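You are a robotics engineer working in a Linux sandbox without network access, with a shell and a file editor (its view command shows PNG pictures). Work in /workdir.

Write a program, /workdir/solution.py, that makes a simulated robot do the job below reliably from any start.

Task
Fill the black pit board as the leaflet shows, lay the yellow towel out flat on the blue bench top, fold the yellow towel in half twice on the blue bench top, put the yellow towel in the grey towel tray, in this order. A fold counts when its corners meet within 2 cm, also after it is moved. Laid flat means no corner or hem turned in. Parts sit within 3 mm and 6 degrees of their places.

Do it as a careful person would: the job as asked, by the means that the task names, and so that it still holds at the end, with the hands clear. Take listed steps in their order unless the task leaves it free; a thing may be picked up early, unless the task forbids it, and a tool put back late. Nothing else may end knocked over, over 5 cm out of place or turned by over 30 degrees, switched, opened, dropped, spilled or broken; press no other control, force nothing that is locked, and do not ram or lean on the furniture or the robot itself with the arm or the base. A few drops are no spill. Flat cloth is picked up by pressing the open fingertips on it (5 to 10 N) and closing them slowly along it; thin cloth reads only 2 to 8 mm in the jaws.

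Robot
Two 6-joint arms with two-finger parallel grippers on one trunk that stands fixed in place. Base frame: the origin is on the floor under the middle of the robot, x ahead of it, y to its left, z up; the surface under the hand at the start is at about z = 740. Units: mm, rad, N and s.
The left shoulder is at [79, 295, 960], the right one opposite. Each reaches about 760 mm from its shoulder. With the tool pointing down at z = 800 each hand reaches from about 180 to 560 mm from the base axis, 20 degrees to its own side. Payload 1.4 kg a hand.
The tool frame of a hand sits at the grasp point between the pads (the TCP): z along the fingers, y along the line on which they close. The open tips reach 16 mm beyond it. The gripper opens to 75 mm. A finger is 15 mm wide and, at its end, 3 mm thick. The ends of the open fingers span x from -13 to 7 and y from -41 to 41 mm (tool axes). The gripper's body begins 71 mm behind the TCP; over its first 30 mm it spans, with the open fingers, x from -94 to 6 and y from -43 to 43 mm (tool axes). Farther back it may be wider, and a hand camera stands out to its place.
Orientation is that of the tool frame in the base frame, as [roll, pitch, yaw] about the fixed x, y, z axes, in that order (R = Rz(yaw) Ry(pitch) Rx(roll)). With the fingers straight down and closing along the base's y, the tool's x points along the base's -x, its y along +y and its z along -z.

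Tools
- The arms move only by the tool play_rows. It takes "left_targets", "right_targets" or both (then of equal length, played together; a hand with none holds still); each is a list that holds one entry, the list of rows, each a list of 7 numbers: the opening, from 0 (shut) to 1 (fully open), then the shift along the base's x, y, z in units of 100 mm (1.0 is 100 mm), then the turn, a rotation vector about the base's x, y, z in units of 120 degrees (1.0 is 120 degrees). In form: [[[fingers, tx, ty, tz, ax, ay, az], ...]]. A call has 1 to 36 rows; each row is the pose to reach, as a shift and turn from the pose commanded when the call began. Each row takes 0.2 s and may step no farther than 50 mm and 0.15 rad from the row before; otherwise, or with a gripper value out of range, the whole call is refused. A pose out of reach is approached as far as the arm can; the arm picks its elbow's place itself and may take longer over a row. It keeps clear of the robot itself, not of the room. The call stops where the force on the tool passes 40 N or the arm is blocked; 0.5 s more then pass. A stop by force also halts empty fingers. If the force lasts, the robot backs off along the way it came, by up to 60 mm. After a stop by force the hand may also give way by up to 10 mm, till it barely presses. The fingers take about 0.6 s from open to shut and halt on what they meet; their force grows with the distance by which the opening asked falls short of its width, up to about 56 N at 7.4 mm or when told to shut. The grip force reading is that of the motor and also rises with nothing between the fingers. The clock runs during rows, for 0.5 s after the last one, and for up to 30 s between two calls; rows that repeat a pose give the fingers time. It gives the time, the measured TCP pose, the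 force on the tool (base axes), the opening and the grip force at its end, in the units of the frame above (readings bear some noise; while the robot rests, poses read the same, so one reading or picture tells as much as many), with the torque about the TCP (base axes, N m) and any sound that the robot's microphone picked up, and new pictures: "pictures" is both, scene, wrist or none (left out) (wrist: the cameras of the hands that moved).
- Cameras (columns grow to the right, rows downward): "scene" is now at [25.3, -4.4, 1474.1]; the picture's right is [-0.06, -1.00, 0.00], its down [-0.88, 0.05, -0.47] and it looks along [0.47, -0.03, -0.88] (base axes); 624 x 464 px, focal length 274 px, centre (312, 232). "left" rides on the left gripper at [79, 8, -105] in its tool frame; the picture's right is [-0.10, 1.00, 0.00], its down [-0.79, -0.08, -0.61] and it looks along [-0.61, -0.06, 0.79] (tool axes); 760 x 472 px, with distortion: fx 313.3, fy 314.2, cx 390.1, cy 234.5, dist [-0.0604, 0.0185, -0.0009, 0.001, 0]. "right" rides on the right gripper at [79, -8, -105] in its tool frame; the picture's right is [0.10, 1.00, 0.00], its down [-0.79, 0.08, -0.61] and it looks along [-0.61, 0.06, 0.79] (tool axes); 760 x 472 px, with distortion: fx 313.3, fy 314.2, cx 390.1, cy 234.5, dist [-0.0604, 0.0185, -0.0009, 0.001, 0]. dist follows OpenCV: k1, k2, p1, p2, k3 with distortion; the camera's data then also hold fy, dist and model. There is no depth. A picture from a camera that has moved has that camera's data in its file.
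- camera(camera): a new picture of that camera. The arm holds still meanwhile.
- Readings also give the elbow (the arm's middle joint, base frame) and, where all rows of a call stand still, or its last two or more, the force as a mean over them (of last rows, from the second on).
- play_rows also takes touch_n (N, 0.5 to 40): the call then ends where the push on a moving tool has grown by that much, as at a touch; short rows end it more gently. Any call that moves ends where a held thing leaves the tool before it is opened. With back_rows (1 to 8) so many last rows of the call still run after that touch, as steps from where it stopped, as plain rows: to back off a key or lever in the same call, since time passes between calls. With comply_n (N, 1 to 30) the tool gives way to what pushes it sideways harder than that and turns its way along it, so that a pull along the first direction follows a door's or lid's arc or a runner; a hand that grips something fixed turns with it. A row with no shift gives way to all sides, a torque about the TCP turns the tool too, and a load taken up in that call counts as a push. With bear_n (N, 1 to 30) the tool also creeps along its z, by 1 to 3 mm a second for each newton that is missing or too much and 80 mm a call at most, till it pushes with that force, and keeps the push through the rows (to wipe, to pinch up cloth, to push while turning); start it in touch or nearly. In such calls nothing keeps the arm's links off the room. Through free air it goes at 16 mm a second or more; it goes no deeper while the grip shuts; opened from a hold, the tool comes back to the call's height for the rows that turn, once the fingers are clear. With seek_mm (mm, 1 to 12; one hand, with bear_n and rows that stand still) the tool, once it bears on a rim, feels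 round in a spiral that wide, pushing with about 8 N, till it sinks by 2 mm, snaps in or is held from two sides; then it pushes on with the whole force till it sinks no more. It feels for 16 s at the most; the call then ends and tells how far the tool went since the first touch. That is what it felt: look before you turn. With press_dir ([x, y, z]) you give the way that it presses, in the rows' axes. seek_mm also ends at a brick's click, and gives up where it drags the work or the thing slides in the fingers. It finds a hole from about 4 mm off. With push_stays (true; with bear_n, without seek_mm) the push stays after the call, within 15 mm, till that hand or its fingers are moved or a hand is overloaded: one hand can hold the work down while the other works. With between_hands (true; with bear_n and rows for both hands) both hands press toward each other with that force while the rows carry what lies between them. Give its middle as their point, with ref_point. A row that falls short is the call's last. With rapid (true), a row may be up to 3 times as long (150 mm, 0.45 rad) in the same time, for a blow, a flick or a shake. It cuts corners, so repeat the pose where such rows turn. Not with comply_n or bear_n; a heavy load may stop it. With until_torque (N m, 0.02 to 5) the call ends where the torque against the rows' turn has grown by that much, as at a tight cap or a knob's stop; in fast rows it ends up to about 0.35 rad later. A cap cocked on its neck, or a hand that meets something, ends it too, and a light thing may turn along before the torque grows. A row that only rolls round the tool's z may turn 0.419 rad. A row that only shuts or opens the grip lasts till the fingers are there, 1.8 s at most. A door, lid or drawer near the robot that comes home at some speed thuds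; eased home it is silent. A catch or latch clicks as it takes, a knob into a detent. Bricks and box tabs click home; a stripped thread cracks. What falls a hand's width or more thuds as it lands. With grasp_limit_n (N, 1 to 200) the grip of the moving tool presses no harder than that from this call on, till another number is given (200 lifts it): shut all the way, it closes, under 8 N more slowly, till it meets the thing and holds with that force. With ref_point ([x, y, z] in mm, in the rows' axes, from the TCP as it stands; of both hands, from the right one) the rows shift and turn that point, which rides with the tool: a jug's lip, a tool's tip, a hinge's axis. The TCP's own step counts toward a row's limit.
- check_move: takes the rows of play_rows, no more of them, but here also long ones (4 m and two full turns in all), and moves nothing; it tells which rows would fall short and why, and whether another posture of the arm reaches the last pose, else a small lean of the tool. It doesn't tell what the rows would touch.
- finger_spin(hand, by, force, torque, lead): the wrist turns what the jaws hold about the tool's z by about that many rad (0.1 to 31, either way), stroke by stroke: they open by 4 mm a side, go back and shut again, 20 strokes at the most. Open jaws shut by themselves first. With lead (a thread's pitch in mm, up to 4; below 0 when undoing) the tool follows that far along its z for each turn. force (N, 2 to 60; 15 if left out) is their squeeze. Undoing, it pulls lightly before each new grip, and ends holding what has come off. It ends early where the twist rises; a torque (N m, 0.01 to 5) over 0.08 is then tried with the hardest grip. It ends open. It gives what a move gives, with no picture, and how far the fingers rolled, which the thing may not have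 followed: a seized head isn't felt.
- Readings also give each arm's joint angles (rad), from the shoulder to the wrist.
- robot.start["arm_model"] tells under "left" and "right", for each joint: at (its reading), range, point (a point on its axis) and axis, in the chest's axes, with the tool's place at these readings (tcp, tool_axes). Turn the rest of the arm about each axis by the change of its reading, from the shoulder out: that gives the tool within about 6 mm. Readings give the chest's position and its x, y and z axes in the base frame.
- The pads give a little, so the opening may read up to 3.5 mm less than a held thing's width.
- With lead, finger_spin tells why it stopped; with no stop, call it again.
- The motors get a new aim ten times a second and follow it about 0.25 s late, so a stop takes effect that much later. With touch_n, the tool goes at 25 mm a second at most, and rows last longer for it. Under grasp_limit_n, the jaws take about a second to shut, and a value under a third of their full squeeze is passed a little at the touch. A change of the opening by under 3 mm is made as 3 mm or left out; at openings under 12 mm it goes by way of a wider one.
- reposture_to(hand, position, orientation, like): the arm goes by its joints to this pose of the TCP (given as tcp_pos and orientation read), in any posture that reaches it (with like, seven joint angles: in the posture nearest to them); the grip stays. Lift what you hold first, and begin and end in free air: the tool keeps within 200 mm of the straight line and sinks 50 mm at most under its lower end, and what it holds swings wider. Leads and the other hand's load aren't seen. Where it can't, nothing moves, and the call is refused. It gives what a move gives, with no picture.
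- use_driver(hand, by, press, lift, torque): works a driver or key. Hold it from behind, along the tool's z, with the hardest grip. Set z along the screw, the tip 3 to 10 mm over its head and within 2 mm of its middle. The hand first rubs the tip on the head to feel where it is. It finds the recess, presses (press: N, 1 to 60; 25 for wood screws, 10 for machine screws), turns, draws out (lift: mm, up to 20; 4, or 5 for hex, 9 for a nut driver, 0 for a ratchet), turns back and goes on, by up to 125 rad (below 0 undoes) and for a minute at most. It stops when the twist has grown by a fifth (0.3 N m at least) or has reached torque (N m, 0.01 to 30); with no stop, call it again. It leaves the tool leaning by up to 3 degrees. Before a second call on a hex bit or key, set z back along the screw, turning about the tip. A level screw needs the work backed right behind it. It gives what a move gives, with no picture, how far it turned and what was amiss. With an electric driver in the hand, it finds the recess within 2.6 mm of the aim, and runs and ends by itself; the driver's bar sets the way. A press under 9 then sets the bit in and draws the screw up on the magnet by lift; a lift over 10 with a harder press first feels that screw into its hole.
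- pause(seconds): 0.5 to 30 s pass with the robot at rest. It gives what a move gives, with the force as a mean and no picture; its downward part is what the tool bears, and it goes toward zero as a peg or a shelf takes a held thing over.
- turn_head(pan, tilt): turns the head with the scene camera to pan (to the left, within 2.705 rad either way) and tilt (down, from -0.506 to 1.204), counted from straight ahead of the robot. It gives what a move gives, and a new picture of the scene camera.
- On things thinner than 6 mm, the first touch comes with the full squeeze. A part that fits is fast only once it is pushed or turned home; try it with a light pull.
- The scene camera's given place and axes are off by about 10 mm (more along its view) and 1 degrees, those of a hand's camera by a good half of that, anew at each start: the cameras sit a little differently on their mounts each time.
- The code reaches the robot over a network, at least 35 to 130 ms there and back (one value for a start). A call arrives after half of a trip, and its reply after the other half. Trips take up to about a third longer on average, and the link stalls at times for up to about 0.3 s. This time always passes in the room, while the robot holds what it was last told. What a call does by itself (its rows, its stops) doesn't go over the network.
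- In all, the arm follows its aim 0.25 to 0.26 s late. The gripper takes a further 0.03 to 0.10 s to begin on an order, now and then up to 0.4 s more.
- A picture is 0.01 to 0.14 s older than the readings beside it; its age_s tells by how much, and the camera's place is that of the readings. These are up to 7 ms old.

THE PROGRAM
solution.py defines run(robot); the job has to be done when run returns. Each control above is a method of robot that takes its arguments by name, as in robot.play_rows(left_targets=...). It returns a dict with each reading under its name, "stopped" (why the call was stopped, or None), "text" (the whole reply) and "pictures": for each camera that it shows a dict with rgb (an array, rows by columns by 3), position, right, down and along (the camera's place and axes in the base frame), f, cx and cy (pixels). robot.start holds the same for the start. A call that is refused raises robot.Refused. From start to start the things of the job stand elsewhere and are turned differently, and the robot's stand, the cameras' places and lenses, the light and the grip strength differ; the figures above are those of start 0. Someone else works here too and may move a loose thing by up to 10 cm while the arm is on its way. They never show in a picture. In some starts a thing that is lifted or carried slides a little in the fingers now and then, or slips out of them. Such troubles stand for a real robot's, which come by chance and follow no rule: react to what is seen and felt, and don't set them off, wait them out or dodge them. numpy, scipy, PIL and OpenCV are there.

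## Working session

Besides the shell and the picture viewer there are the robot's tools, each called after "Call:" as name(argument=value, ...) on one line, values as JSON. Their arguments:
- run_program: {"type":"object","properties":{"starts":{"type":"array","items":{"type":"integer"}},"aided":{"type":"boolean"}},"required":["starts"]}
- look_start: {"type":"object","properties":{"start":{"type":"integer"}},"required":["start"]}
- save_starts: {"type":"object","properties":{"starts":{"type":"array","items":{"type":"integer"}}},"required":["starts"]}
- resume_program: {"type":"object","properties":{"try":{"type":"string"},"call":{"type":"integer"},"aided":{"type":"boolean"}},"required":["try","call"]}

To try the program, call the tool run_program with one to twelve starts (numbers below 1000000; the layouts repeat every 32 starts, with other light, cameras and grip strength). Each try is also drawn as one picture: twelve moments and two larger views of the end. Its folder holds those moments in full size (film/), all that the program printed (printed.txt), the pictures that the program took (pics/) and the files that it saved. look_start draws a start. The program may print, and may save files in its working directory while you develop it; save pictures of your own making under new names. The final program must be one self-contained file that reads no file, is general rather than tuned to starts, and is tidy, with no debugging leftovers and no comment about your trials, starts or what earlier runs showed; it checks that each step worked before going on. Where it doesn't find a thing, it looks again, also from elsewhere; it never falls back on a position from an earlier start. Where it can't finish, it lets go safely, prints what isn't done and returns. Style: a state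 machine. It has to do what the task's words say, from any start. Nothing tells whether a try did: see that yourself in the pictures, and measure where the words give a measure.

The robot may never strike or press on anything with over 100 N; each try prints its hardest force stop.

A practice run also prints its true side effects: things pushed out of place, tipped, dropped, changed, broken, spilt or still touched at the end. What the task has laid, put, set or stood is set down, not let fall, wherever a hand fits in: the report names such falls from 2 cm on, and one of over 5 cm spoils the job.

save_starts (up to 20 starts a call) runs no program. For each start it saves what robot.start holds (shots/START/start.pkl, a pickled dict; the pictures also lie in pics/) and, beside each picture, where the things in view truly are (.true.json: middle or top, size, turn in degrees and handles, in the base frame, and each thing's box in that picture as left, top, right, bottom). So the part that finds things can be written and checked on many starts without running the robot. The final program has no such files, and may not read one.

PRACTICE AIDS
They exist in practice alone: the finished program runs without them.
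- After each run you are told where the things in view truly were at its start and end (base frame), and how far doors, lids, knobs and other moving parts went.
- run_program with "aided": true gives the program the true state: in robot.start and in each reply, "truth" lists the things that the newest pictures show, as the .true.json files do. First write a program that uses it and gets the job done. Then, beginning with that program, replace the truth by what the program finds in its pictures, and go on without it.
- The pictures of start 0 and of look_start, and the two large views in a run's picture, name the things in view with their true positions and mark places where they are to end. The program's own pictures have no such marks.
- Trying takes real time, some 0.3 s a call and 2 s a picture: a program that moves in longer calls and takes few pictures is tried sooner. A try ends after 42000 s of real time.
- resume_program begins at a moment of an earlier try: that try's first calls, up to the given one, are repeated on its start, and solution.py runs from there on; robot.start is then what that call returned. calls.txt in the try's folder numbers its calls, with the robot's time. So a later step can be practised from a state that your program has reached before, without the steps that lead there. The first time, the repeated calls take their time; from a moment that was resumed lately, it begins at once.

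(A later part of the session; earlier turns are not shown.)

```bash
cd /workdir; cat src/50_arms.py; cat src/20_kinematics.py; cat tmp/t30.py
```

```text
# ---------------------------------------------------------------- the arms and their motion

FULL_OPENING = 75.0
JOINT_WEIGHTS = np.array([3.0, 3.0, 2.5, 1.5, 1.0, 0.8])


def finger_points():
    """Points on the left finger's skin, with its pad at y = 0."""
    points = []
    for z in (16, 10, 3, -5, -14, -24, -35, -46, -58, -70):
        edge, thin = (np.interp(-z, (-16, 2.4, 27, 55), v) for v in ((-5.5, -21, -43, -58), (2, 4.2, 10, 20)))
        thick = np.interp(-z, (-16, 12, 48), (3, 7, 22))
        shares = np.linspace(0, 1, 2 + int((8 - edge) / 14))
        points += [[edge + s * (8 - edge), thin + s * (thick - thin), z, 0] for s in shares]
        points += [[edge, 0, z, 0], [8, 0, z, 0]]
    return np.array(points, float)


FINGER_BALLS = finger_points()
HAND_BALLS = np.array(
    [[x, y, -87, 21] for x in (-78, -44, -10) for y in (-27, 0, 27)]
    + [[-44, 0, -125, 47], [-44, 0, -166, 50], [25, 0, -115, 16], [55, 0, -115, 16], [87, 0, -115, 22]],
    float,
)


def hand_balls(width):
    finger = FINGER_BALLS + [0, width / 2, 0, 0]
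    return np.vstack([finger, finger * [1, -1, 1, 1], HAND_BALLS])


def placed(T, balls):
    """Balls, given as rows of x, y, z and radius, moved by T."""
    return np.c_[apply(T, balls[:, :3]), balls[:, 3]]


def gap(balls, things, most=80.0):
    """The least distance between some balls and (solids, pose) pairs."""
    for solids, T in things:
        local = (balls[:, :3] - T[:3, 3]) @ T[:3, :3]
        low, high = (local - balls[:, 3:]).min(0), (local + balls[:, 3:]).max(0)
        for solid in solids:
            if np.maximum(low - solid.high, solid.low - high).max() < most:
                outside = (local @ solid.planes[:, :3].T + solid.planes[:, 3]).max(1)
                most = min(most, (outside - balls[:, 3]).min())
    return most


def gap_between(balls, others):
    return (cdist(balls[:, :3], others[:, :3]) - balls[:, 3:] - others[:, 3]).min()


def elbow_room(hand, T):
    """How far a hand stays from its own shoulder and upper arm."""
    base, elbow = (F[:3, 3] for F in frames(hand, angles_for(hand, T))[:2])
    upper_arm = np.c_[np.linspace(base, elbow, 7), np.full(7, 48)]
    column = np.c_[np.linspace(shoulder(hand), shoulder(hand) - UP * 90, 4), np.full(4, 62)]
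    return gap_between(placed(T, HAND_BALLS), np.vstack([upper_arm, column]))


def between(A, B, share):
    turn = rotm(share * rotvec(B[:3, :3] @ A[:3, :3].T))
    return pose(A[:3, 3] + share * (B[:3, 3] - A[:3, 3]), turn @ A[:3, :3])


def strides(A, B):
    """How many rows at full speed lie between two poses."""
    d = offset(A, B)
    return max(norm(d[:3]) / 45, norm(d[3:]) / 0.135)


def line(A, B, steps=8):
    return [between(A, B, share) for share in np.linspace(0, 1, steps + 1)[1:]]


class Arm:
    """What an arm reads and was told, how its true pose differs from that, and what it holds."""

    def __init__(self, hand, reply):
        self.hand = hand
        self.offsets, self.sag, self.shift = np.zeros(6), np.full(3, rad(0.3)), np.zeros(3)
        self.mount = CAMERA_MOUNT[hand]
        self.opening, self.held, self.hold = FULL_OPENING, None, None
        self.note(reply)
        self.aim = self.read

    def note(self, reply):
        turn = Rotation.from_euler("xyz", reply[self.hand + "_orientation"]).as_matrix()
        self.read = pose(reply[self.hand + "_tcp_pos"], turn)
        self.angles = angles_for(self.hand, self.read)
        self.width = reply[self.hand + "_gripper_width"]
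        self.force = np.array(reply[self.hand + "_ft_force"])

    def slack(self, angles):
        """How far the true joint angles lie from the ones that are read."""
        return self.offsets + np.r_[0, self.sag * weight_torques(angles), 0, 0]

    def true(self, read):
        angles = angles_for(self.hand, read)
        return shifted(frames(self.hand, angles + self.slack(angles))[-1], self.shift)

    def angles_at(self, T):
        """The joint angles that are read at a true pose."""
        angles = angles_for(self.hand, shifted(T, -self.shift))
        return angles - self.slack(angles - self.slack(angles))

    def reading_at(self, T):
        return frames(self.hand, self.angles_at(T))[-1]

    @property
    def T(self):
        return self.true(self.read)

    def leeway(self, T):
        """How far the joints are from their limits at a true pose (rad)."""
        angles = self.angles_at(T)
        return min((angles - LOWEST).min(), (HIGHEST - angles).min())

    def distance(self, T):
        """How far the joints have to turn to get to a pose."""
        return norm((self.angles_at(T) - self.angles) * JOINT_WEIGHTS)

    def sweep(self, A, B, steps=None):
        """The true poses on the way from A to B when all joints turn evenly."""
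        a, b = (angles_for(self.hand, shifted(T, -self.shift)) for T in (A, B))
        shares = np.linspace(0, 1, 1 + (steps or max(2, math.ceil(abs(b - a) @ [16, 16, 12, 7, 5, 4]))))[1:]
        return [shifted(frames(self.hand, a + share * (b - a))[-1], self.shift) for share in shares]

    def balls(self, T, width=None, loaded=True):
        """Balls that cover the arm, and what it holds, at a true pose."""
        parts = [hand_balls(max(self.width, self.opening) if width is None else width)]
        if loaded and self.held is not None:
            parts.append(placed(self.hold, self.held.balls))
        angles = angles_for(self.hand, shifted(T, -self.shift))
        base, elbow, wrist = (F[:3, 3] + self.shift for F in frames(self.hand, angles)[:3])
        links = [[*(elbow + s * (wrist - elbow)), 55] for s in (0, 0.25, 0.5, 0.75, 1)] + [[*(base + elbow) / 2, 55]]
        return np.vstack([placed(T, np.vstack(parts)), links])


class Rig:
    """Plays paths of true tool poses on the robot and takes its pictures."""

    def __init__(self, robot):
        self.robot = robot
        self.arms = {hand: Arm(hand, robot.start) for hand in SIDE}
        self.head_error = np.eye(4)

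    def call(self, control, **arguments):
        try:
            reply = getattr(self.robot, control)(**arguments)
        except self.robot.Refused as refusal:
            raise Trouble(f"the robot refused a move: {refusal}")
        for arm in self.arms.values():
            if arm.hand + "_tcp_pos" in reply:
                arm.note(reply)
        return reply

    def play(self, paths, speed=1.0, rest=0, trust=0.0, **options):
        """Follow paths of equal length in step; tells whether the robot stopped short.

        With trust 1 the rows count from where the arms were read, which takes out their lag.
        """
        nodes = {}
        if any(arm.leeway(T) < -0.15 for arm in paths for T in paths[arm]):
            raise Trouble("a pose is out of reach")
        for arm, path in paths.items():
            arm.aim = between(arm.aim, arm.read, trust)
            nodes[arm] = [arm.aim] + [arm.reading_at(T) for T in path]
        lengths = np.max([[strides(A, B) for A, B in zip(n, n[1:])] for n in nodes.values()], axis=0)
        run = np.r_[0, np.cumsum(lengths + 1e-6)]
        count = max(1, math.ceil(run[-1] / speed - 0.01))
        marks = np.linspace(0, 1, count + 1)[1:]
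        if count > 2:
            marks = np.cumsum(np.r_[0.5, np.ones(count - 1), 0.5]) / count
        places = np.interp(np.r_[marks, np.ones(rest)] * run[-1], run, np.arange(len(run)))
        rows = {arm: [pose_along(n, place) for place in places] for arm, n in nodes.items()}
        for first in range(0, len(places), 36):
            if self.send({arm: r[first : first + 36] for arm, r in rows.items()}, **options):
                return True
        return False

    def send(self, rows, openings=None, **options):
        for arm, poses in rows.items():
            widths = openings[arm] if openings else [arm.opening] * len(poses)
            options[arm.hand + "_targets"] = [[as_row(arm.aim, T, w) for T, w in zip(poses, widths)]]
        reply = self.call("play_rows", pictures="none", **options)
        stopped = reply["stopped"] or "out of reach" in reply["text"]
        for arm, poses in rows.items():
            arm.aim = arm.read if stopped else poses[-1]
        return stopped

    def straight(self, goals, speed=1.0, **options):
        return self.play({arm: line(arm.true(arm.aim), T) for arm, T in goals.items()}, speed, **options)

    def settle(self, goals, within=1.0, tries=3, speed=0.5):
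        """Go straight to nearby poses and correct the lag of the soft joints."""
        for _ in range(tries):
            if all(norm(offset(arm.T, T) * [1, 1, 1, 60, 60, 60]) < within for arm, T in goals.items()):
                return
            if self.play({arm: line(arm.T, T) for arm, T in goals.items()}, speed, trust=1.0):
                raise Trouble("the arm met something")

    def grip(self, openings, rows=1, **options):
        """Set the jaws, in so many even steps."""
        steps = {arm: np.linspace(arm.opening, width, rows + 1)[1:] for arm, width in openings.items()}
        for arm, width in openings.items():
            arm.opening = width
        return self.send({arm: [arm.aim] * rows for arm in openings}, steps, **options)

    def press(self, arms, force, rows, **options):
        """Creep down till the hands bear with a force; the aims are unknown until they lift again."""
        return self.send({arm: [arm.aim] * rows for arm in arms}, bear_n=force, press_dir=[0, 0, -1], **options)

    def ease_off(self, arm):
        """Take the load off a hand that presses, till it begins to rise."""
        height = arm.T[2, 3]
        for _ in range(6):
            if arm.T[2, 3] < height + 1:
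                self.send({arm: [shifted(arm.aim, UP * 8)]})
        arm.aim = arm.read

    def lift(self, arms, height):
        """Raise hands that press on something, and take the aims from where they come to rest."""
        starts = {arm: arm.true(arm.aim) for arm in arms}
        stopped = self.play({arm: [within_reach(arm, T, shifted(T, UP * height))] for arm, T in starts.items()}, 0.4)
        for arm in arms:
            arm.aim = arm.read
        return stopped

    def hand_view(self, arm):
        picture = self.call("camera", camera=arm.hand)["pictures"][arm.hand]
        return View(picture, arm.T @ arm.mount, gripper(arm.T, arm.width))

    def head_view(self):
        picture = self.call("camera", camera="scene")["pictures"]["scene"]
        axes = Rotation.from_matrix(np.array([picture["right"], picture["down"], picture["along"]]).T).as_matrix()
        return View(picture, pose(picture["position"], axes) @ self.head_error)


def within_reach(arm, start, goal):
    """The last pose on the straight line to a goal that the arm can take."""
    return [start, *itertools.takewhile(lambda T: arm.leeway(T) > -0.02, line(start, goal))][-1]


def pose_along(nodes, place):
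    k = min(int(place), len(nodes) - 2)
    return between(nodes[k], nodes[k + 1], place - k)


def as_row(start, T, width):
    turn = rotvec(T[:3, :3] @ start[:3, :3].T) / rad(120)
    return [float(v) for v in (min(1, max(0, width / FULL_OPENING)), *(T[:3, 3] - start[:3, 3]) / 100, *turn)]


def parked(hand):
    """A pose in which the arm hides nothing of the bench from the head."""
    return tool([280, 300 * SIDE[hand], 1300], 0, rad(90))
# ---------------------------------------------------------------- arm kinematics

UPPER_ARM, FOREARM, BEND = 264.0, math.hypot(60, 245), math.atan2(60, 245)
LINKS = np.array([[20, 0, 0], [0, 0, 264], [-60, 0, 245], [0, 0, 74.1], [0, 0, 0], [44, 0, 166.3]], float)
LOWEST = np.array([-1.9, -1.536, 0.3, -1.536, -1.536, -2.059])
HIGHEST = np.array([1.9, 2.059, 3.054, 1.536, 1.536, 2.059])


def shoulder(hand):
    return np.array([60.0, 300.0 * SIDE[hand], 960.0])


def frames(hand, angles):
    """The frame at the end of each link; the last is the tool's."""
    T, result = pose(shoulder(hand)), []
    for turn, angle, link in zip((rz, ry, ry, ry, rx, rz), angles, LINKS):
        T = T @ pose(R=turn(angle)) @ pose(link)
        result.append(T)
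    return result


def angles_for(hand, T):
    """Joint angles for a tool pose with the elbow up; the elbow is negative where it is too far."""
    wrist = apply(T, -LINKS[5]) - shoulder(hand)
    swing = bearing(wrist)
    M = rz(-swing) @ T[:3, :3]
    pitch = wrap(math.atan2(M[0, 2], M[2, 2]) - math.pi) + math.pi
    out = math.hypot(*wrist[:2]) - 20 - LINKS[3, 2] * math.sin(pitch)
    up = wrist[2] - LINKS[3, 2] * math.cos(pitch)
    cosine = (out**2 + up**2 - UPPER_ARM**2 - FOREARM**2) / (2 * UPPER_ARM * FOREARM)
    fold = math.acos(max(cosine, -1)) if cosine <= 1 else 0.0
    lift = math.atan2(out, up) - math.atan2(FOREARM * math.sin(fold), UPPER_ARM + FOREARM * math.cos(fold))
    elbow = fold + BEND if cosine <= 1 else 1 - cosine
    yaw = math.asin(min(1, max(-1, -M[1, 2])))
    return np.array([swing, lift, elbow, pitch - lift - fold - BEND, yaw, math.atan2(M[1, 0], M[1, 1])])


def weight_torques(angles):
    """The torque of the arm's own weight on the shoulder, the elbow and the wrist (N m)."""
    upper, fore, hand = np.cumsum(angles[1:4])
    wrist = (1.0 + 0.49 * math.cos(angles[4])) * math.sin(hand)
    elbow = wrist + 5.2 * math.sin(fore - BEND)
    return np.array([elbow + 8.5 * math.sin(upper), elbow, wrist])
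exec(open('/workdir/dev/lib.py').read())
import pickle
R=pickle.load(open('/workdir/tmp/pinches.pkl','rb'))
def comp(h,T,K):
    q=angles_for(h,T);tip=lambda q:apply(frames(h,q)[-1],[0,0,16.2]);J=np.array([(tip(q+1e-4*e)-tip(q))/1e-4 for e in np.eye(6)]).T/1000
    return (J/K)@J[2]*1000
K=np.array([80,80,80,10,10,10.])
X=[];Y=[]
for i,r in enumerate(R):
    t=r['tips'];h=r['h'];rad_=unit(at_height(t[0]-shoulder(h),0));T=r['Ts'][0]
    # planned tips motion in the sweep
    d1=t[1]-t[0];d2=t[2]-t[1]-r['sw'];d3=t[3]-t[2];c=comp(h,T,K);tot=d1+d2+d3
    X.append(c[:2]);Y.append(tot[:2])
    if (not r['two'] and i%2==0) or i%14==0: print(r['run'][-3:],r['n'],h[0],'2' if r['two'] else '1','op%d'%r['op'],'tilt %3d'%math.degrees(math.asin(T[:3,2]@rad_)),'c %.1f %.1f'%(c@rad_,c[2]),'radial %3.0f %3.0f %3.0f'%(d1@rad_,d2@rad_,d3@rad_),'tang %3.0f'%(tot@np.cross(UP,rad_)),'z %.0f'%(t[3][2]-740),'F',r['F'][:,2].round(),np.diff(r['t']).round(1),r['w'])
X=np.array(X);Y=np.array(Y);a=(X*Y).sum()/(X*X).sum();print(a,(Y-a*X).std(0),Y.std(0))
```

```bash
cd /workdir; cat src/10_geometry.py; cat src/60_moving.py; cat dev/hook.py dev/common.py dev/towel_log.py dev/short.py
```

```text
import collections
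import contextlib
import copy
import itertools
import math
import typing

import cv2
import numpy as np
from scipy.ndimage import gaussian_filter1d, maximum_filter1d
from scipy.optimize import least_squares
from scipy.sparse.csgraph import shortest_path
from scipy.spatial import ConvexHull
from scipy.spatial.distance import cdist
from scipy.spatial.transform import Rotation

BENCH = 740.0
BENCH_HALF = np.array([350.0, 650.0])
SIDE = {"left": 1, "right": -1}
OTHER = {"left": "right", "right": "left"}
UP = np.array([0.0, 0.0, 1.0])
rad = math.radians
norm = np.linalg.norm
inv = np.linalg.inv


class Trouble(Exception):
    """A step has not worked; the state machine decides what follows."""


# ---------------------------------------------------------------- geometry


def rx(a):
    c, s = math.cos(a), math.sin(a)
    return np.array([[1, 0, 0], [0, c, -s], [0, s, c]])


def ry(a):
    c, s = math.cos(a), math.sin(a)
    return np.array([[c, 0, s], [0, 1, 0], [-s, 0, c]])


def rz(a):
    c, s = math.cos(a), math.sin(a)
    return np.array([[c, -s, 0], [s, c, 0], [0, 0, 1]])


def rotm(vector):
    return cv2.Rodrigues(np.array(vector, float))[0]


def rotvec(R):
    return Rotation.from_matrix(R).as_rotvec()


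def pose(p=(0, 0, 0), R=None):
    T = np.eye(4)
    T[:3, 3] = p
    if R is not None:
        T[:3, :3] = R
    return T


def apply(T, points):
    return np.asarray(points, float) @ T[:3, :3].T + T[:3, 3]


def shifted(T, by):
    return pose(T[:3, 3] + by, T[:3, :3])


def nudged(T, d):
    """T after a small shift d[:3] and turn d[3:], both in its own axes."""
    return T @ pose(d[:3], rotm(d[3:]))


def offset(A, B):
    """The d for which nudged(A, d) is B."""
    E = inv(A) @ B
    return np.r_[E[:3, 3], rotvec(E[:3, :3])]


def unit(v):
    v = np.asarray(v, float)
    return v / np.maximum(norm(v, axis=-1, keepdims=True), 1e-9)


def wrap(angle, period=2 * math.pi):
    return (angle + period / 2) % period - period / 2


def bearing(v):
    return math.atan2(v[1], v[0])


def level(angle):
    return np.array([math.cos(angle), math.sin(angle), 0.0])


def at_height(p, z):
    return np.array([p[0], p[1], z], float)


def tool(p, heading, lean=0.0):
    """Tool pose with a level closing line; the fingers lean along heading, away from the camera."""
    return pose(p, rz(heading) @ ry(math.pi - lean))


# ---------------------------------------------------------------- getting about without touching

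SIGHT_LINE = unit([-0.33, 0.0, 0.94])
ARMS_APART = 22
WHIMS = np.arange(9) + 2.0


def strain(arm, T):
    """How awkward a pose is for the arm; infinite where it cannot be held."""
    leeway, elbow = arm.leeway(T), arm.angles_at(T)[2]
    return math.inf if leeway < 0.04 or elbow < 0.6 else max(0, 0.3 - leeway) * 5 + max(0, 1.1 - elbow) * 4


def crowding(clearance, least=3.0):
    return math.inf if clearance < least else max(0, 12 - clearance) / 4


def least_costly(choices, surcharge):
    """The best of some (cost, ...) choices, or None; the surcharge is only reckoned for those that can win."""
    best = (math.inf,)
    for choice in sorted(choices, key=lambda choice: choice[0]):
        if choice[0] >= best[0]:
            break
        best = min(best, (choice[0] + surcharge(choice), *choice[1:]), key=lambda choice: choice[0])
    return best if best[0] < math.inf else None


def shortest_way(arm, poses, is_clear):
    """The poses along the shortest clear route from the first pose to the second, by way of the others."""
    angles = [arm.angles_at(T) * JOINT_WEIGHTS for T in poses]
    lengths, legs = cdist(angles, angles) + 0.05, {}
    while True:
        before = shortest_path(lengths, indices=0, return_predecessors=True)[1]
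        if before[1] < 0:
            return None
        route = [1]
        while route[0] != 0:
            route.insert(0, before[route[0]])
        for leg in zip(route, route[1:]):
            if leg not in legs:
                legs[leg] = arm.sweep(poses[leg[0]], poses[leg[1]])
                if not all(is_clear(T) for T in legs[leg]):
                    lengths[leg] = 0
                    break
        else:
            return [T for leg in zip(route, route[1:]) for T in legs[leg]]


def aside(hand):
    """Where an arm waits while the other works."""
    return tool([330, 290 if hand == "left" else -380, 1040], 0, rad(30))


class Mover:
    """Chooses poses and ways for the arms that keep clear of the scene and of each other."""

    def __init__(self, rig, scene):
        self.rig, self.scene, self.arms = rig, scene, rig.arms
        self.misses = 0

    def whim(self, T):
        """A cost for a pose that changes with each miss, so that a step is not tried the same way again."""
        return self.misses and min(self.misses, 3) * (1 + math.sin(self.misses * 2.1 + T[:3, :3].ravel() @ WHIMS)) / 2

    def other(self, arm):
        return self.arms[OTHER[arm.hand]]

    def room(self, arm, *but, other=True):
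        """A function that gives the arm's clearance at a pose; with low, the fingers may be down at the bench."""
        things = self.scene.obstacles(arm.held, self.other(arm).held, *but)
        mate = self.other(arm).balls(self.other(arm).T) if other else None

        def clearance(T, width=None, low=False, loaded=True):
            balls = arm.balls(T, width, loaded)
            heights = (balls[:, 2] - balls[:, 3])[balls[:, 3] > (15 if low else -1)] - BENCH
            most = min(75.0, heights.min())
            if T[0, 3] < 350:
                read = arm.reading_at(T)
                most = gap(arm.balls(read, width, False), [(PLATFORM, pose())], min(most, 4 * elbow_room(arm.hand, read)))
            return gap(balls, things, min(most, gap_between(balls, mate) - ARMS_APART) if other else most)

        return clearance

    def way(self, arm, goal, margin, but=()):
        """The shortest clear way through a few raised poses; a tight start or end is left as fast as can be."""
        clearance, start = self.room(arm, *but), arm.true(arm.aim)
        ends = [(T, clearance(T)) for T in (start, goal)]
        vias = [shifted(T, [-0.2 * rise, 0, rise]) for T in (start, goal) for rise in (30, 70, 130, 210)]
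        vias += [shifted(start, UP * 50), start @ pose([0, 0, -50])]
        halfway = arm.sweep(start, goal, 2)[0]
        vias += [shifted(halfway, [dx, 0, rise]) for dx in (-70, 0, 70) for rise in (40, 110, 200)]
        vias += [aside(arm.hand), tool([380, 180 * SIDE[arm.hand], 1000], 0, rad(20))]
        poses = [start, goal] + [T for T in vias if arm.leeway(T) > 0.02]
        for grace in (0, 50):

            def is_clear(T):
                gone = [max(0, norm(offset(E, T) * [1, 1, 1, 100, 100, 100]) - grace) for E, _ in ends]
                return clearance(T) > min(margin, *(left - 1 - grace / 20 + d / 5 for (_, left), d in zip(ends, gone)))

            way = shortest_way(arm, poses, is_clear)
            if way:
                return way
        raise Trouble("there is no clear way for the arm")

    def travel(self, arm, goal, margin=25, but=(), rest=1, alone=True):
        """Go to a pose by a clear way; when the arm works alone, the other makes room for it."""
        other = self.other(arm)
        if alone and not other.held and gap_between(arm.balls(goal), other.balls(other.T)) < 60 + ARMS_APART:
            self.step_aside(other)
        if self.rig.play({arm: self.way(arm, goal, margin, but)}, 0.75 if arm.held else 1.0, rest, trust=0.5):
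            raise Trouble("the arm was stopped on its way")

    def step_aside(self, arm):
        if norm(arm.T[:3, 3] - aside(arm.hand)[:3, 3]) > 40:
            if self.rig.play({arm: self.way(arm, aside(arm.hand), 25)}, trust=0.5):
                raise Trouble("the arm was stopped on its way")

    def park(self):
        """Raise both arms out of the head's sight."""
        ways = {arm: self.way(arm, parked(hand), 25) for hand, arm in self.arms.items()}
        count = max(len(way) for way in ways.values())
        ways = {arm: [pose_along([arm.T] + way, s) for s in np.linspace(0, len(way), count + 1)[1:]] for arm, way in ways.items()}
        if self.rig.play(ways, trust=0.5):
            raise Trouble("the arms were stopped on their way up")

    def viewpoints(self, arm, target, distances, leans=(-20, 0, 15, 30, 45), margin=30):
        """Poses from which the hand's camera sees a point, the handiest first."""
        clearance, choices = self.room(arm, other=False), []
        for k, distance in enumerate(distances):
            for lean, heading in itertools.product(leans, range(-160, 161, 20)):
                T = tool(target, rad(heading), rad(lean))
                T = shifted(T, -T[:3, :3] @ (arm.mount[:3, 3] + distance * SIGHT_LINE))
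                angles = arm.angles_at(T)
                if angles[2] > 0.85 and arm.leeway(T) > 0.08:
                    choices.append((arm.distance(T) + abs(lean - 15) / 30 + abs(angles[5]) + k + self.whim(T), T))
        for _, T in sorted(choices, key=lambda choice: choice[0]):
            eye = apply(T, arm.mount[:3, 3])
            blocked = first_hit(self.scene.things(), eye, unit(target - eye)[None])[0][0] < norm(target - eye) - 60
            if not blocked and clearance(T) > margin:
                yield T

    def look_at(self, arm, target, distances, **options):
        """A picture of a point from the hand's camera, or None where the arm cannot get a view."""
        for T in self.viewpoints(arm, target, distances, **options):
            self.travel(arm, T)
            return self.rig.hand_view(arm)
        return None

    def refit(self, view, thing, spread=(6, 6, 5, 1.2, 1.2, 1.2), reach=30):
        """The outline of the board or the tray in a hand's picture, starting from where it was last seen."""
        seated = self.scene.seated() if thing is self.scene.board else []
        view = view.among(self.scene.things(thing, *seated))
        solids = thing.solids + [moved(solid, part.seat) for part in seated for solid in part.solids]
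        guesses = [thing.T]
        if reach:
            tries = [thing.T @ pose([0, 0, z], rz(rad(a))) for a, z in ((0, 0), (-4, 0), (4, 0), (0, 14), (0, -14))]
            guesses = [T for _, T in slide(view, solids, tries, reach, BENCH_BLUE)[:1]]
        fits = [Fit([view], solids, T, spread, thing.T, (10, 6, 4, 3, 2), BENCH_BLUE) for T in guesses]
        return fits[0] if fits and fits[0].share > 0.6 and fits[0].count > 50 else None

    def find_board(self, first):
        """Find the board again from farther off; gives the view that shows it."""
        board = self.scene.board
        for arm, distances in ((first, (340, 400, 280)), (self.other(first), (400, 480, 560))):
            view = self.look_at(arm, board.middle(), distances, margin=50)
            fit = view and self.refit(view, board, (40, 40, 8, 2, 2, 10), 60)
            if view and not fit:
                fit = self.scene.find(view, board, board.spot()[0], least=0.5)
            if fit:
                board.T = fit.T
                return view
        raise Trouble("the board is not to be seen")


# ---------------------------------------------------------------- calibration


def find_mount(rig, arm):
    """Where the hand's camera really sits, from the outline of the fingers in its picture."""
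    view = rig.hand_view(arm)
    view.T, view.things = CAMERA_MOUNT[arm.hand], []
    solids = [moved(s, pose([0, side * arm.width / 2, 0])) for side in (1, -1) for s in FINGERS[side]] + PALM
    guesses = [pose(-view.T[:3, 2] * d) for d in range(-30, 36, 5)]
    guess = pose(slide(view, solids, guesses, 50, ANY_BACKDROP)[0][1][:3, 3])
    fit = Fit([view], solids, guess, [8, 8, 10, 0.3, 0.3, 0.3], pose(), (12, 8, 5, 3, 2), ANY_BACKDROP)
    if fit.share < 0.6:
        raise Trouble("the fingers are unclear in the hand's picture")
    arm.mount = inv(fit.T) @ view.T


def sightings(mover, arm, thing, count):
    """See a thing from poses that differ widely; (reading, its pose in the tool frame and on the bench, weights)."""
    poses = list(mover.viewpoints(arm, thing.middle(), (290, 350, 420, 500, 580, 660), range(0, 76, 15), 60))
    angles = np.reshape([arm.angles_at(T) for T in poses], (-1, 6)) * [1.5, 1.5, 1, 1, 1, 0.5]
    nearness = np.array([np.clip(1.5 - norm(T[:3, 3] - thing.middle()) / 500, 0.2, 1) for T in poses])
    chosen = [0] if poses else []
    while len(chosen) < min(count + 3, len(poses)):
        chosen.append((cdist(angles, angles[chosen]).min(1) * nearness).argmax())
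    planned, spare, found = chosen[:count], chosen[count:], []
    doubt = np.diag([0.3] * 3 + [0.001] * 3) * (1 if thing is mover.scene.board else 4)
    while planned:
        k = min(planned, key=lambda k: arm.distance(poses[k]))
        planned.remove(k)
        mover.travel(arm, poses[k], margin=60, rest=2)
        fit = mover.refit(mover.rig.hand_view(arm), thing, (40, 40, 40, 6, 6, 6), 90)
        if fit and fit.count > 100:
            found.append((arm.read, inv(arm.T) @ fit.T, thing.T, np.linalg.cholesky(inv(fit.cov / 4 + doubt**2)).T))
        elif spare:
            planned.append(spare.pop(0))
    return found


def calibrate(arm, seen):
    """Find the joint offsets, the sag and the shift of an arm that make its sightings agree with the head's."""
    if len(seen) < 2:
        raise Trouble(f"the {arm.hand} hand has seen too little to calibrate its arm")

    def residuals(x):
        arm.offsets, arm.sag, arm.shift = rad(2.5) * x[:6], rad(0.3) + rad(0.12) * x[6:9], [12, 9, 4] * x[9:12]
        twist, misses = pose(R=rotm(rad(0.25) * x[12:])), [x]
        for read, relative, T, weights in seen:
            miss = weights @ offset(arm.true(read) @ twist @ relative, T)
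            misses.append(miss / (1 + miss @ miss / 60) ** 0.25)
        return np.concatenate(misses)

    x = least_squares(residuals, np.zeros(15), max_nfev=25).x
    if np.median(abs(residuals(x)[len(x) :])) > 3:
        raise Trouble(f"the sightings of the {arm.hand} hand do not agree")
    arm.mount = pose(R=rotm(rad(0.25) * x[12:])) @ arm.mount
import pickle, time, traceback, os
np.set_printoptions(precision=1, suppress=True, linewidth=200)
_t0=time.time();_LOG=[];_NOW=[0.0];_TRUTH={};_LAST=[None]
def say(*a):
    with open('log.txt','a') as f: f.write(' '.join(map(str,('%4.0f %5.1f #%d'%(time.time()-_t0,_NOW[0],len(_LOG)),*a)))+'\n')
_call=Rig.call
def _logged(self,control,**k):
    r=_call(self,control,**k);_NOW[0]=r.get('time',_NOW[0])
    for t in r.get('truth',[]): _TRUTH.setdefault(t['name'],[]).append(t)
    _LOG.append(1);_LAST[0]=r
    with open('log.pkl','ab') as f: pickle.dump((control,k,r,{h:dict(T=a.T,aim=a.aim,mount=a.mount,width=a.width,hold=a.hold) for h,a in self.arms.items()}),f)
    if r.get('stopped'): say('  stop:',r['stopped'])
    if 'leant' in r.get('text',''): say('  LEANT:',[l for l in r['text'].split('\n') if 'leant' in l])
    return r
Rig.call=_logged
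START=int(os.getcwd().split('start')[-1].split('_')[0])
NAMES={'socket':'wheel nut socket'}
def truth_of(name,near):
    c=[t for k,v in _TRUTH.items() if k.endswith(name) for t in v[-6:] if 'centre' in t][::-1]
    return min(c,key=lambda t:round(norm(np.array(t['centre'][:2])-near[:2])/20),default=None)
def traced(cls,name,after=None):
    f=getattr(cls,name)
    def g(self,*a,**k):
        t=time.process_time()
        try: r=f(self,*a,**k)
        except Trouble as e: say(name,'TROUBLE',e);raise
        m=after(self,r,*a,**k) if after else ''
        if m is not None: say(name,m)
        return r
    g.__name__=name;setattr(cls,name,g)
def hold_text(arm):
    if arm.held is None: return 'empty'
    return '%s w%.1f hold %s tilt %.1f'%(arm.hand[0],arm.width,arm.hold[:3,3].round(1),np.degrees(np.arctan2(arm.hold[0,2],-arm.hold[2,2])))
def on_board(part):
    b=_TRUTH['black pit board'][-1];B=pose(at_height(b['centre'],BENCH),rz(rad(b['yaw'])));t=truth_of(part.name,apply(B,part.seat[:3,3]))
    return (apply(inv(B),t['centre'])-part.seat[:3,3]).round(1),t['tilt'],b['centre'],b['yaw']
def seat_note(H,r,arm):
    p=H.scene.seated()[-1];v=H.rig.hand_view(arm);f=H.mover.refit(v,H.scene.board,reach=0)
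    if f: H.scene.board.T=f.T
    H.scene.things()
    return p.name,on_board(p) if _TRUTH else '',f and round(f.share,2),[(q.name[:3],None if s is None else round(s,2)) for q in H.scene.seated() for s in [H.at_home(v,q)]]
traced(Handler,'locate',lambda H,r,p,a:(p.name,r and (p.middle().round(),round(p.T[2,2],1)),r and _TRUTH and (truth_of(p.name,p.middle()) or {}).get('centre')))
traced(Handler,'confirm',lambda H,r,p,a:None if r else 'FAILED')
traced(Handler,'bring_nearer');traced(Handler,'set_upright');traced(Handler,'put_aside')
traced(Handler,'pick',lambda H,r,a,p,s:hold_text(a))
traced(Handler,'hand_over',lambda H,r,g,t,l:hold_text(t))
traced(Handler,'sight_seat',lambda H,r,a:(r,hold_text(a),apply(inv(H.scene.board.T),a.held.T[:3,3]).round(1)))
traced(Handler,'lower',lambda H,r,a,g:(round(r,1),a.force))
traced(Handler,'seat',seat_note);traced(Mover,'find_board',lambda M,r,a:M.scene.board.spot())
_cal=calibrate
def calibrate(a,s):
    _cal(a,s);S=_J[0].scene
    say('calib',a.hand,[round(float(norm(offset(a.true(r)@rel,T)[:3])),1) for r,rel,T,w in s],a.shift,S.board.spot()[0],[p.name for p in S.parts if p.T is None])
_J=[];_ji=Job.__init__
def _init(s,r): _ji(s,r);_J.append(s)
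Job.__init__=_init
traced(Handler,'astray',lambda H,r,p:[q.name for q in r]);traced(Handler,'at_home',lambda H,r,v,p:None if r is None or r>.6 else (p.name,round(r,2)));traced(Job,'recover');traced(Job,'get_ready');traced(Job,'seat_part',lambda J,r:None);traced(Job,'uncover_part')
def print(*a):
    import sys,builtins
    e=sys.exc_info()[1];say('PRINT',*a,traceback.format_exc()[-600:] if e and not isinstance(e,Trouble) else '');builtins.print(*a)
def corners_now():
    t=_TRUTH['yellow towel'][-1];return np.array(t['own_corners'])+getattr(_J[0],'frame',0),t
def cs():
    if not _TRUTH: return ''
    J=_J[0];c=corners_now()[0];d=cdist(c,c)
    if d.max()<90:
        c=c[np.argsort(c[:,2])];return 'at %s rel %s GAP %.0f flat %.0f'%((c[0]-[0,0,740]).round().astype(int).tolist(),(c[1:]-c[0]).round().astype(int).tolist(),d.max(),cdist(c[:,:2],c[:,:2]).max())
    if np.sort(d,1)[:,1].max()<60:
        P=sorted({tuple(sorted((i,np.argsort(d[i])[1]),key=lambda k:c[k,2])) for i in range(4)},key=lambda p:-c[p[0],1])
        return 'pairs '+' '.join('%s+%s'%((c[a]-[0,0,740]).round().astype(int).tolist(),(c[b]-c[a]).round().astype(int).tolist()) for a,b in P)
    return str((c-[0,0,740]).round().astype(int).tolist())
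def towel_note(label):
    J=_J[0];P=J.scene.towel
    if not P: return say(label,'no towel')
    q=P.quad();m='%s area %.3f sides %s flaw %.0f q01 %s'%(label,P.area/SHEET**2,norm(sides_of(q),axis=1).round().astype(int),P.flaw(),q[:2,:2].round().astype(int).tolist())
    if _TRUTH: m+=' | open %.2f %s'%(corners_now()[1]['lies_open'],cs())
    say(m.replace(', ',','))
def sty(T):
    h=bearing(np.cross(T[:3,1],UP));return '%d/%d/%d'%(round(math.degrees(h)),round(math.degrees(math.asin(T[:3,2]@level(h)))),round(math.degrees(math.asin(T[2,1]))))
def _ends(P): return (apply(P[-1],[0,0,16.2])-[0,0,740]).round().astype(int)
traced(Stroker,'displacement',lambda S,r,a,p:(a.hand[0],r[0][:2],round(float(r[1]),2)))
def _mname(m): return [k for k in ('CORNER','HEM','END','STACK','WALL') if globals()[k] is m][0]
_sw=Stroker.sweep_shut
def _sweep(S,paths,m):
    b=[(tips_of(a)-apply(P[0],[0,0,16.2])).round().astype(int).tolist() for a,P in paths.items()];c=cs();_sw(S,paths,m)
    say('shut',_mname(m),[(a.hand[0],_ends(P[1:2])[:2].tolist(),sty(P[0]),sty(P[-1]),'miss',e,(tips_of(a)-apply(P[1],[0,0,16.2])).round().astype(int).tolist(),a.width) for (a,P),e in zip(paths.items(),b)],'was',c)
Stroker.sweep_shut=_sweep
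_lift=Rig.lift
def _lift2(R,arms,h):
    r=_lift(R,arms,h)
    if _J[0].stroker.pinching: say('lifted',[a.width for a in arms],cs());[R.hand_view(a) for a in arms]
    return r
Rig.lift=_lift2
traced(Stroker,'pinch',lambda *a:None)
traced(Stroker,'carry',lambda S,r,paths,*a,**k:(S.rig.head_view() and [(a.hand[0],_ends(P).tolist(),(a.T[:3,3]-P[-1][:3,3]).round(),a.width) for a,P in paths.items()],cs()))
traced(Folder,'see_corners',lambda F,r,t,g:(None if r is None else r[:,:2].round().tolist(),'guess',g[:,:2].round().tolist()))
_rel=Stroker.release
def _release(S,o): say('letgo',[(a.hand[0],_ends([a.T]).tolist(),a.width) for a in S.pinching],cs());_rel(S,o)
Stroker.release=_release
traced(Spreader,'slide_tray',lambda F,r,s:s);traced(Spreader,'draw_near');traced(Spreader,'make_room',lambda F,r:(r[0].middle[:2],round(r[0].turn,1),r[1][:2]))
traced(Job,'see_towel',lambda J,r:towel_note('>'+r.__name__))
STROKES_ALLOWED,SETBACKS_ALLOWED=11,8
FLIP={385:'red wheel nut',390:'socket',394:'blue wheel nut',397:'socket'}
_fp=Job.find_part
def _find(J):
    global upright_holds
    p=next((p for p in J.scene.parts if p.seat is None),None)
    if p and p.name==FLIP.get(START) and not getattr(J,'flipped',0):
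        J.flipped=1;H=J.handler;H.locate(p,H.picker(p));old=upright_holds;say('FLIP')
        upright_holds=lambda part,lean:[inv(g)@T for T in [part.at([0,0],0,part.rests[1])] for g in grasps(part,T,Style(lean))]
        try: H.set_upright(p)
        finally: upright_holds=old
    return _fp(J)
_find.__name__='find_part';Job.find_part=_find
_lay0=Stroker.lay
def _lay1(S,paths,m):
    if m is STACK:
        for a,b in((0,1),(1,3),(3,5)): S.carry(part_of(paths,a,b))
        paths=part_of(paths,5)
    _lay0(S,paths,m)
    if m is STACK:
        J=_J[0];J.LAST=True;J.see_towel();a=J.handler.by_nearness(J.scene.towel.middle)[0];room=J.mover.room(a)
        for T in J.mover.viewpoints(a,J.scene.towel.middle-[40,-40,0],(200,260,330),leans=(30,45,60)):
            if room(T)>25: J.mover.travel(a,T);J.rig.hand_view(a);break
Stroker.lay=_lay1
_lo=Job.lay_out
def _lay(J): return None if getattr(J,'LAST',0) else _lo(J)
_lay.__name__='lay_out';Job.lay_out=_lay
```

```bash
cd /workdir; cat dev/seq.sh; dev/seq.sh 039 2>/dev/null | cut -c1-330; cat tmp/t29.py; cat dev/states.py
```

```text
#!/bin/bash
# seq.sh RUN [starts]: short sequence of towel states
r=$1; shift
for d in $( [ $# -gt 0 ] && for s in "$@"; do echo /workdir/runs/${r}_start$s; done || ls -d /workdir/runs/${r}_start*); do echo -n "${d##*start}: "; grep -hE '#[0-9]+ (>|draw_near|slide_tray|PRINT|shut)' $d/log.txt | sed 's/np.float64//g; s/, /,/g; s/array//g' | awk '{ if ($4=="PRINT") printf "[%s %s %s %s] ", $6,$7,$8,$9; else if ($4=="shut") printf "%s ", substr($5,1,1); else if ($4 ~ /^>/) printf "%s%s %s ", $3,$4,$6; else printf "%s ", $4} END {print ""}' | sed 's/lay_out/L/g; s/fold_again/F2/g; s/put_tray_back/IN/g; s/a pinch has not/pinch/g'; done
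384: #297>L 0.392 slide_tray #307>L 0.390 C #327>L 0.960 C #347>fold 0.994 H #371>L 0.520 C #391>L 0.526 C #411>L 0.509 C #431>L 0.510 C #451>L 0.528 C #471>L 0.536 C #491>L 0.540 C #511>give_up 0.566 [done: the towel is] 
385: #367>L 0.364 C draw_near #382>L 0.678 C draw_near #397>L 0.733 C draw_near #412>L 0.768 C #432>fold 0.992 H #456>F2 0.517 E #472>stow 0.270 S #494>IN 0.307 #498>IN 0.307 [board is filled,and the] 
386: [the arm was stopped] [the arm was stopped] #326>L 0.345 slide_tray #336>L 0.344 C #356>fold 0.990 H #380>F2 0.518 E [pinch] #394>F2 0.508 E [pinch] #408>F2 0.507 E [pinch] #422>F2 0.513 E [pinch] #436>F2 0.511 E #452>stow 0.274 slide_tray #462>stow 0.274 S #484>IN 0.305 #488>give_up 0.305 [done: the towel is] 
390: [the arm was stopped] #401>L 0.353 C draw_near #416>L 0.619 C #436>L 0.881 C #456>L 0.884 C #476>L 0.819 C #496>L 0.776 C #516>L 0.758 C #536>L 0.735 C #556>L 0.714 C #576>L 0.692 C #596>L 0.684 C #616>give_up 0.669 [done: the towel is] 
391: #309>L 0.371 slide_tray #319>L 0.371 C #339>fold 0.977 H #363>F2 0.519 E #379>stow 0.265 slide_tray #389>stow 0.265 S #411>IN 0.280 #415>IN 0.280 [board is filled,and the] 
394: [the blue wheel nut] #420>L 0.410 slide_tray #430>L 0.410 C #450>L 0.980 C #470>fold 0.997 H #494>F2 0.520 E [pinch] #508>F2 0.506 E #524>stow 0.269 slide_tray #534>stow 0.268 S #556>IN 0.311 #560>IN 0.311 [board is filled,and the] 
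397: [a pose is out] [the pressure tester did] [the pressure tester did] #556>L 0.386 slide_tray #566>L 0.452 C [pinch] #583>L 0.485 C draw_near #598>L 0.689 C #618>fold 0.992 H #642>F2 0.519 E [pinch] #656>F2 0.507 E [pinch] #670>F2 0.509 E [pinch] #684>F2 0.506 E [pinch] #698>F2 0.507 E [pinch] [done: the towel is] 
400: #307>L 0.313 C draw_near #322>L 0.600 C #342>fold 0.994 H #366>F2 0.517 C #386>F2 0.501 E [pinch] #400>F2 0.502 E [pinch] #414>F2 0.504 E [pinch] #428>F2 0.504 C #448>F2 0.491 E [pinch] #462>F2 0.493 E [pinch] #476>F2 0.499 E #492>give_up 0.274 [done: the towel is] 
401: C [pinch] [the blue wheel nut] #363>L 0.360 slide_tray #373>L 0.360 C #394>fold 0.988 H #418>F2 0.516 C #438>F2 0.512 C #458>F2 0.505 C #478>F2 0.509 C #498>L 0.488 C #518>L 0.510 C #538>L 0.920 C #558>fold 0.995 H #582>give_up 0.460 [done: the towel is] 
404: #312>L 0.325 C #332>L 0.866 C #352>L 0.873 C #372>L 0.871 C #392>L 0.866 C #412>L 0.863 C #432>L 0.844 C #452>L 0.833 C #472>L 0.830 C #492>L 0.819 C #512>L 0.789 C #532>give_up 0.803 [done: the towel is] 
409: #319>L 0.407 slide_tray #329>L 0.405 C #349>fold 0.971 H #373>F2 0.517 E #389>stow 0.269 slide_tray #399>stow 0.269 S #421>IN 0.290 #425>IN 0.290 [board is filled,and the] 
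411: [the arm met something.] C C C C C #434>L 0.374 C draw_near #449>L 0.601 C #469>L 0.688 C #489>L 0.930 C #509>L 0.930 C #529>L 0.916 C #549>L 0.908 C #569>L 0.892 C #589>L 0.864 C #609>L 0.830 C #629>L 0.821 C #649>give_up 0.819 [done: the towel is] 
exec(open('/workdir/dev/lib.py').read())
import glob,pickle
rows=[]
for d in sorted(glob.glob('/workdir/runs/039_start*')):
    run=d.split('/')[-1];L=load(run)
    for n,(c,k,r,st) in enumerate(L):
        if c=='play_rows' and k.get('bear_n')==5 and L[n+1][1].get('bear_n')==5 and L[n+2][1].get('bear_n')==5:
            for h in SIDE:
                if h+'_targets' in k:
                    Ts=[L[m][3][h]['T'] for m in range(n-1,n+4)];tips=[apply(T,[0,0,16.2]) for T in Ts]
                    sw=np.array(L[n+1][1][h+'_targets'][0][-1][1:4])*100;op=k[h+'_targets'][0][0][0]*75
                    F=[L[m][2][h+'_ft_force'] for m in range(n-1,n+3)]
                    rows.append(dict(run=run,n=n,h=h,Ts=Ts,tips=tips,sw=sw,op=op,F=np.array(F),two=all(x+'_targets' in k for x in SIDE),w=L[n+2][3][h]['width'],text=[L[m][2]['text'] for m in range(n,n+3)],t=[L[m][2]['time'] for m in range(n-1,n+3)]))
    del L
pickle.dump(rows,open('/workdir/tmp/pinches.pkl','wb'));print(len(rows));print(rows[5]['text'][1][:700])
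"""states.py cols run[:first-last] ...: top views of the towel at each see_towel, with true corners and pinches"""
exec(open('/workdir/dev/lib.py').read())
import re,ast
ims=[];cols=int(sys.argv[1])
for a in sys.argv[2:]:
    run,_,rng=a.partition(':');L=load(run);lines=open(f'/workdir/runs/{run}/log.txt').read().split('\n');S=[]
    for i,l in enumerate(lines):
        m=re.search(r'#(\d+) >(\w+) area (\S+)',l)
        if m:
            nxt=list(itertools.takewhile(lambda x:' >' not in x,lines[i+1:]));P=[re.findall(r"\('([lr])', \[(-?\d+), (-?\d+)\], '(-?\d+)/",x) for x in nxt if ' shut ' in x]
            S.append((int(m[1]),m[2],m[3],P[0] if P else []))
    if rng: lo,hi=map(int,rng.split('-'));S=S[lo:hi+1]
    for n,st,ar,P in S:
        while 'scene' not in L[n-1][2].get('pictures',{}): n-=1
        r=L[n-1][2];p=r['pictures']['scene'];v=View(p,pose(p['position'],Rotation.from_matrix(np.array([p['right'],p['down'],p['along']]).T).as_matrix()))
        pt=Patch.seen(v,np.array([150,-700]),np.array([900,700]));c=pt.middle;pl=Plan(v,c-225,c+225,BENCH+4,1.125)
        im=cv2.remap(p['rgb'],pl.uv[...,0].astype(np.float32),pl.uv[...,1].astype(np.float32),cv2.INTER_CUBIC)[::-1,::-1,::-1].copy();im=cv2.convertScaleAbs(im,alpha=1.25)
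        t=[t for t in r.get('truth',[]) if 'own_corners' in t];d=np.zeros(2)
        px=lambda q:tuple(int(x) for x in (len(im)-1-(np.array(q[:2],float)+d-pl.low)/1.125)[::-1])
        if t:
            d=c[:2]-np.array(t[0]['centre'][:2]) if False else d
            for k,q in enumerate(t[0]['own_corners']): cv2.circle(im,px(q),4,(0,0,255),1);cv2.putText(im,'%d:%d'%(k,q[2]-740),(px(q)[0]+5,px(q)[1]-4),0,.5,(0,0,200),1)
        for h,x,y,hd in P:
            q=np.array([int(x),int(y),0.]);e=level(rad(int(hd)+90))*20;cv2.line(im,px(q-e),px(q+e),(255,0,0),1);cv2.putText(im,h,px(q),0,.6,(255,255,255),1)
        cv2.putText(im,f'{run[-3:]} #{n} {st} {ar}',(3,16),0,.55,(0,255,255),1);ims.append(im)
    del L
W=1600//cols;sheet(ims,'/workdir/tmp/a.png',cols,W,W);print(len(ims))
```

```bash
cd /workdir; python tmp/t30.py | cut -c1-170 | tail -42
```

```text
384 313 l 2 op44 tilt  26 c 4.5 4.4 radial   4   5   2 tang  -2 z 10 F [0. 4. 2. 5.] [1.6 2.4 3. ] 3.9
384 457 l 2 op44 tilt  18 c 3.5 1.9 radial   1   6   5 tang  -2 z 10 F [ 1. 10.  5.  6.] [1.7 2.  1.3] 4.8
385 371 r 1 op44 tilt  25 c 4.6 4.8 radial   2   6   2 tang   2 z 6 F [1. 4. 1. 4.] [1.7 2.5 2.2] 1.7
385 401 l 1 op44 tilt  13 c 3.2 2.1 radial   1   4   2 tang  -1 z 5 F [0. 6. 2. 6.] [1.6 2.5 1.3] 3.6
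385 476 r 1 op56 tilt  27 c 5.0 4.9 radial   1  12  11 tang   2 z 14 F [-0.  4. -1.  5.] [1.6 2.2 3.7] 8.9
386 398 r 1 op44 tilt  32 c 4.4 3.5 radial   0  13   1 tang  -2 z 5 F [2. 1. 4. 6.] [1.6 2.  1.3] 4.8
386 426 r 1 op44 tilt  21 c 3.4 2.8 radial   1  15   3 tang  -4 z 7 F [-1.  2.  0.  4.] [1.6 2.  1.8] 4.6
386 466 r 1 op56 tilt  24 c 3.5 3.0 radial   1   8   1 tang   8 z 9 F [0. 1. 3. 5.] [1.6 2.1 1.2] 8.7
390 442 l 2 op44 tilt  19 c 3.6 1.9 radial  -0   3   4 tang  -2 z 2 F [1. 7. 4. 7.] [1.6 2.5 5.6] 3.9
390 582 l 2 op44 tilt  21 c 3.7 2.0 radial   1   2   7 tang  -2 z 2 F [0. 6. 2. 7.] [1.6 2.5 5.6] 4.4
391 367 l 1 op44 tilt  20 c 3.5 5.6 radial   0  12   1 tang  -2 z 11 F [1. 2. 4. 6.] [1.6 2.2 5.5] 6.2
394 476 l 2 op44 tilt  17 c 3.3 3.0 radial   1   3   1 tang  -3 z 5 F [1. 5. 4. 5.] [1.7 2.5 1.7] 3.8
394 498 r 1 op44 tilt  33 c 4.5 3.1 radial   1  12   1 tang  -3 z 10 F [0. 8. 4. 5.] [1.6 2.6 1. ] 4.2
394 538 r 1 op56 tilt  37 c 5.0 3.8 radial   1  14   3 tang   8 z 16 F [-0.  8.  2.  6.] [1.7 2.1 1.7] 9.1
397 646 r 1 op44 tilt  40 c 4.9 3.7 radial   2  12   3 tang  -1 z 13 F [ 2. 12.  3.  5.] [1.6 2.  1.1] 4.3
397 674 r 1 op44 tilt  33 c 4.5 3.1 radial   1  13   2 tang   0 z 11 F [ 1. 10.  3.  6.] [1.5 2.7 1.2] 4.5
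397 702 r 1 op44 tilt  32 c 4.4 3.1 radial   3  13   0 tang  -1 z 11 F [0. 9. 5. 5.] [1.6 2.  0.9] 4.4
400 390 r 1 op44 tilt  33 c 4.6 3.5 radial   1  12   3 tang  -2 z 8 F [2. 5. 4. 5.] [1.7 2.1 1.4] 4.2
400 418 r 1 op44 tilt  31 c 4.4 3.5 radial   3  18   4 tang  -4 z 9 F [0. 5. 0. 4.] [1.6 2.6 1.6] 4.5
400 434 r 2 op44 tilt  12 c 3.2 2.2 radial   2   7   2 tang   3 z 8 F [1. 6. 2. 6.] [1.6 2.3 5.6] 6.6
400 466 r 1 op44 tilt  33 c 4.6 3.5 radial   2  13   2 tang  -3 z 7 F [1. 5. 4. 6.] [1.6 2.1 1.2] 4.5
401 115 r 1 op44 tilt  16 c 2.9 2.3 radial   1   5   0 tang   4 z 7 F [0. 5. 4. 6.] [1.6 2.5 1.2] 0.0
401 464 r 2 op44 tilt  14 c 3.0 1.5 radial   2   4   0 tang   3 z 10 F [ 1. 10.  7.  6.] [1.6 2.  5.6] 8.3
404 338 r 2 op44 tilt  22 c 4.1 2.7 radial   1   8   4 tang   2 z 11 F [-0.  4.  1.  6.] [1.6 2.4 2. ] 4.7
404 478 r 2 op44 tilt  22 c 4.0 2.7 radial   1   6   2 tang   1 z 11 F [1. 8. 6. 6.] [1.5 2.2 1.2] 4.7
409 403 r 1 op56 tilt  21 c 4.0 4.0 radial   2  11   1 tang   5 z 7 F [-0.  2.  1.  4.] [1.6 2.1 1.8] 8.6
411 214 l 1 op44 tilt  16 c 3.3 2.5 radial   1   4   1 tang   1 z 7 F [0. 4. 4. 5.] [1.6 2.  1.2] 6.4
411 250 l 1 op44 tilt  25 c 4.2 3.1 radial   4   4   1 tang   3 z 5 F [0. 2. 4. 4.] [1.6 2.  1.2] 3.3
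411 438 l 1 op44 tilt  12 c 2.8 3.9 radial   3   9  -1 tang   2 z 8 F [1. 2. 4. 7.] [1.6 2.1 5.6] 4.2
411 555 r 2 op44 tilt  26 c 4.5 4.0 radial   0   8   4 tang   2 z 10 F [-1.  4.  2.  5.] [1.6 2.6 2. ] 8.2
3.0168689938472824 [3.87 3.43] [5.69 8.22]
```

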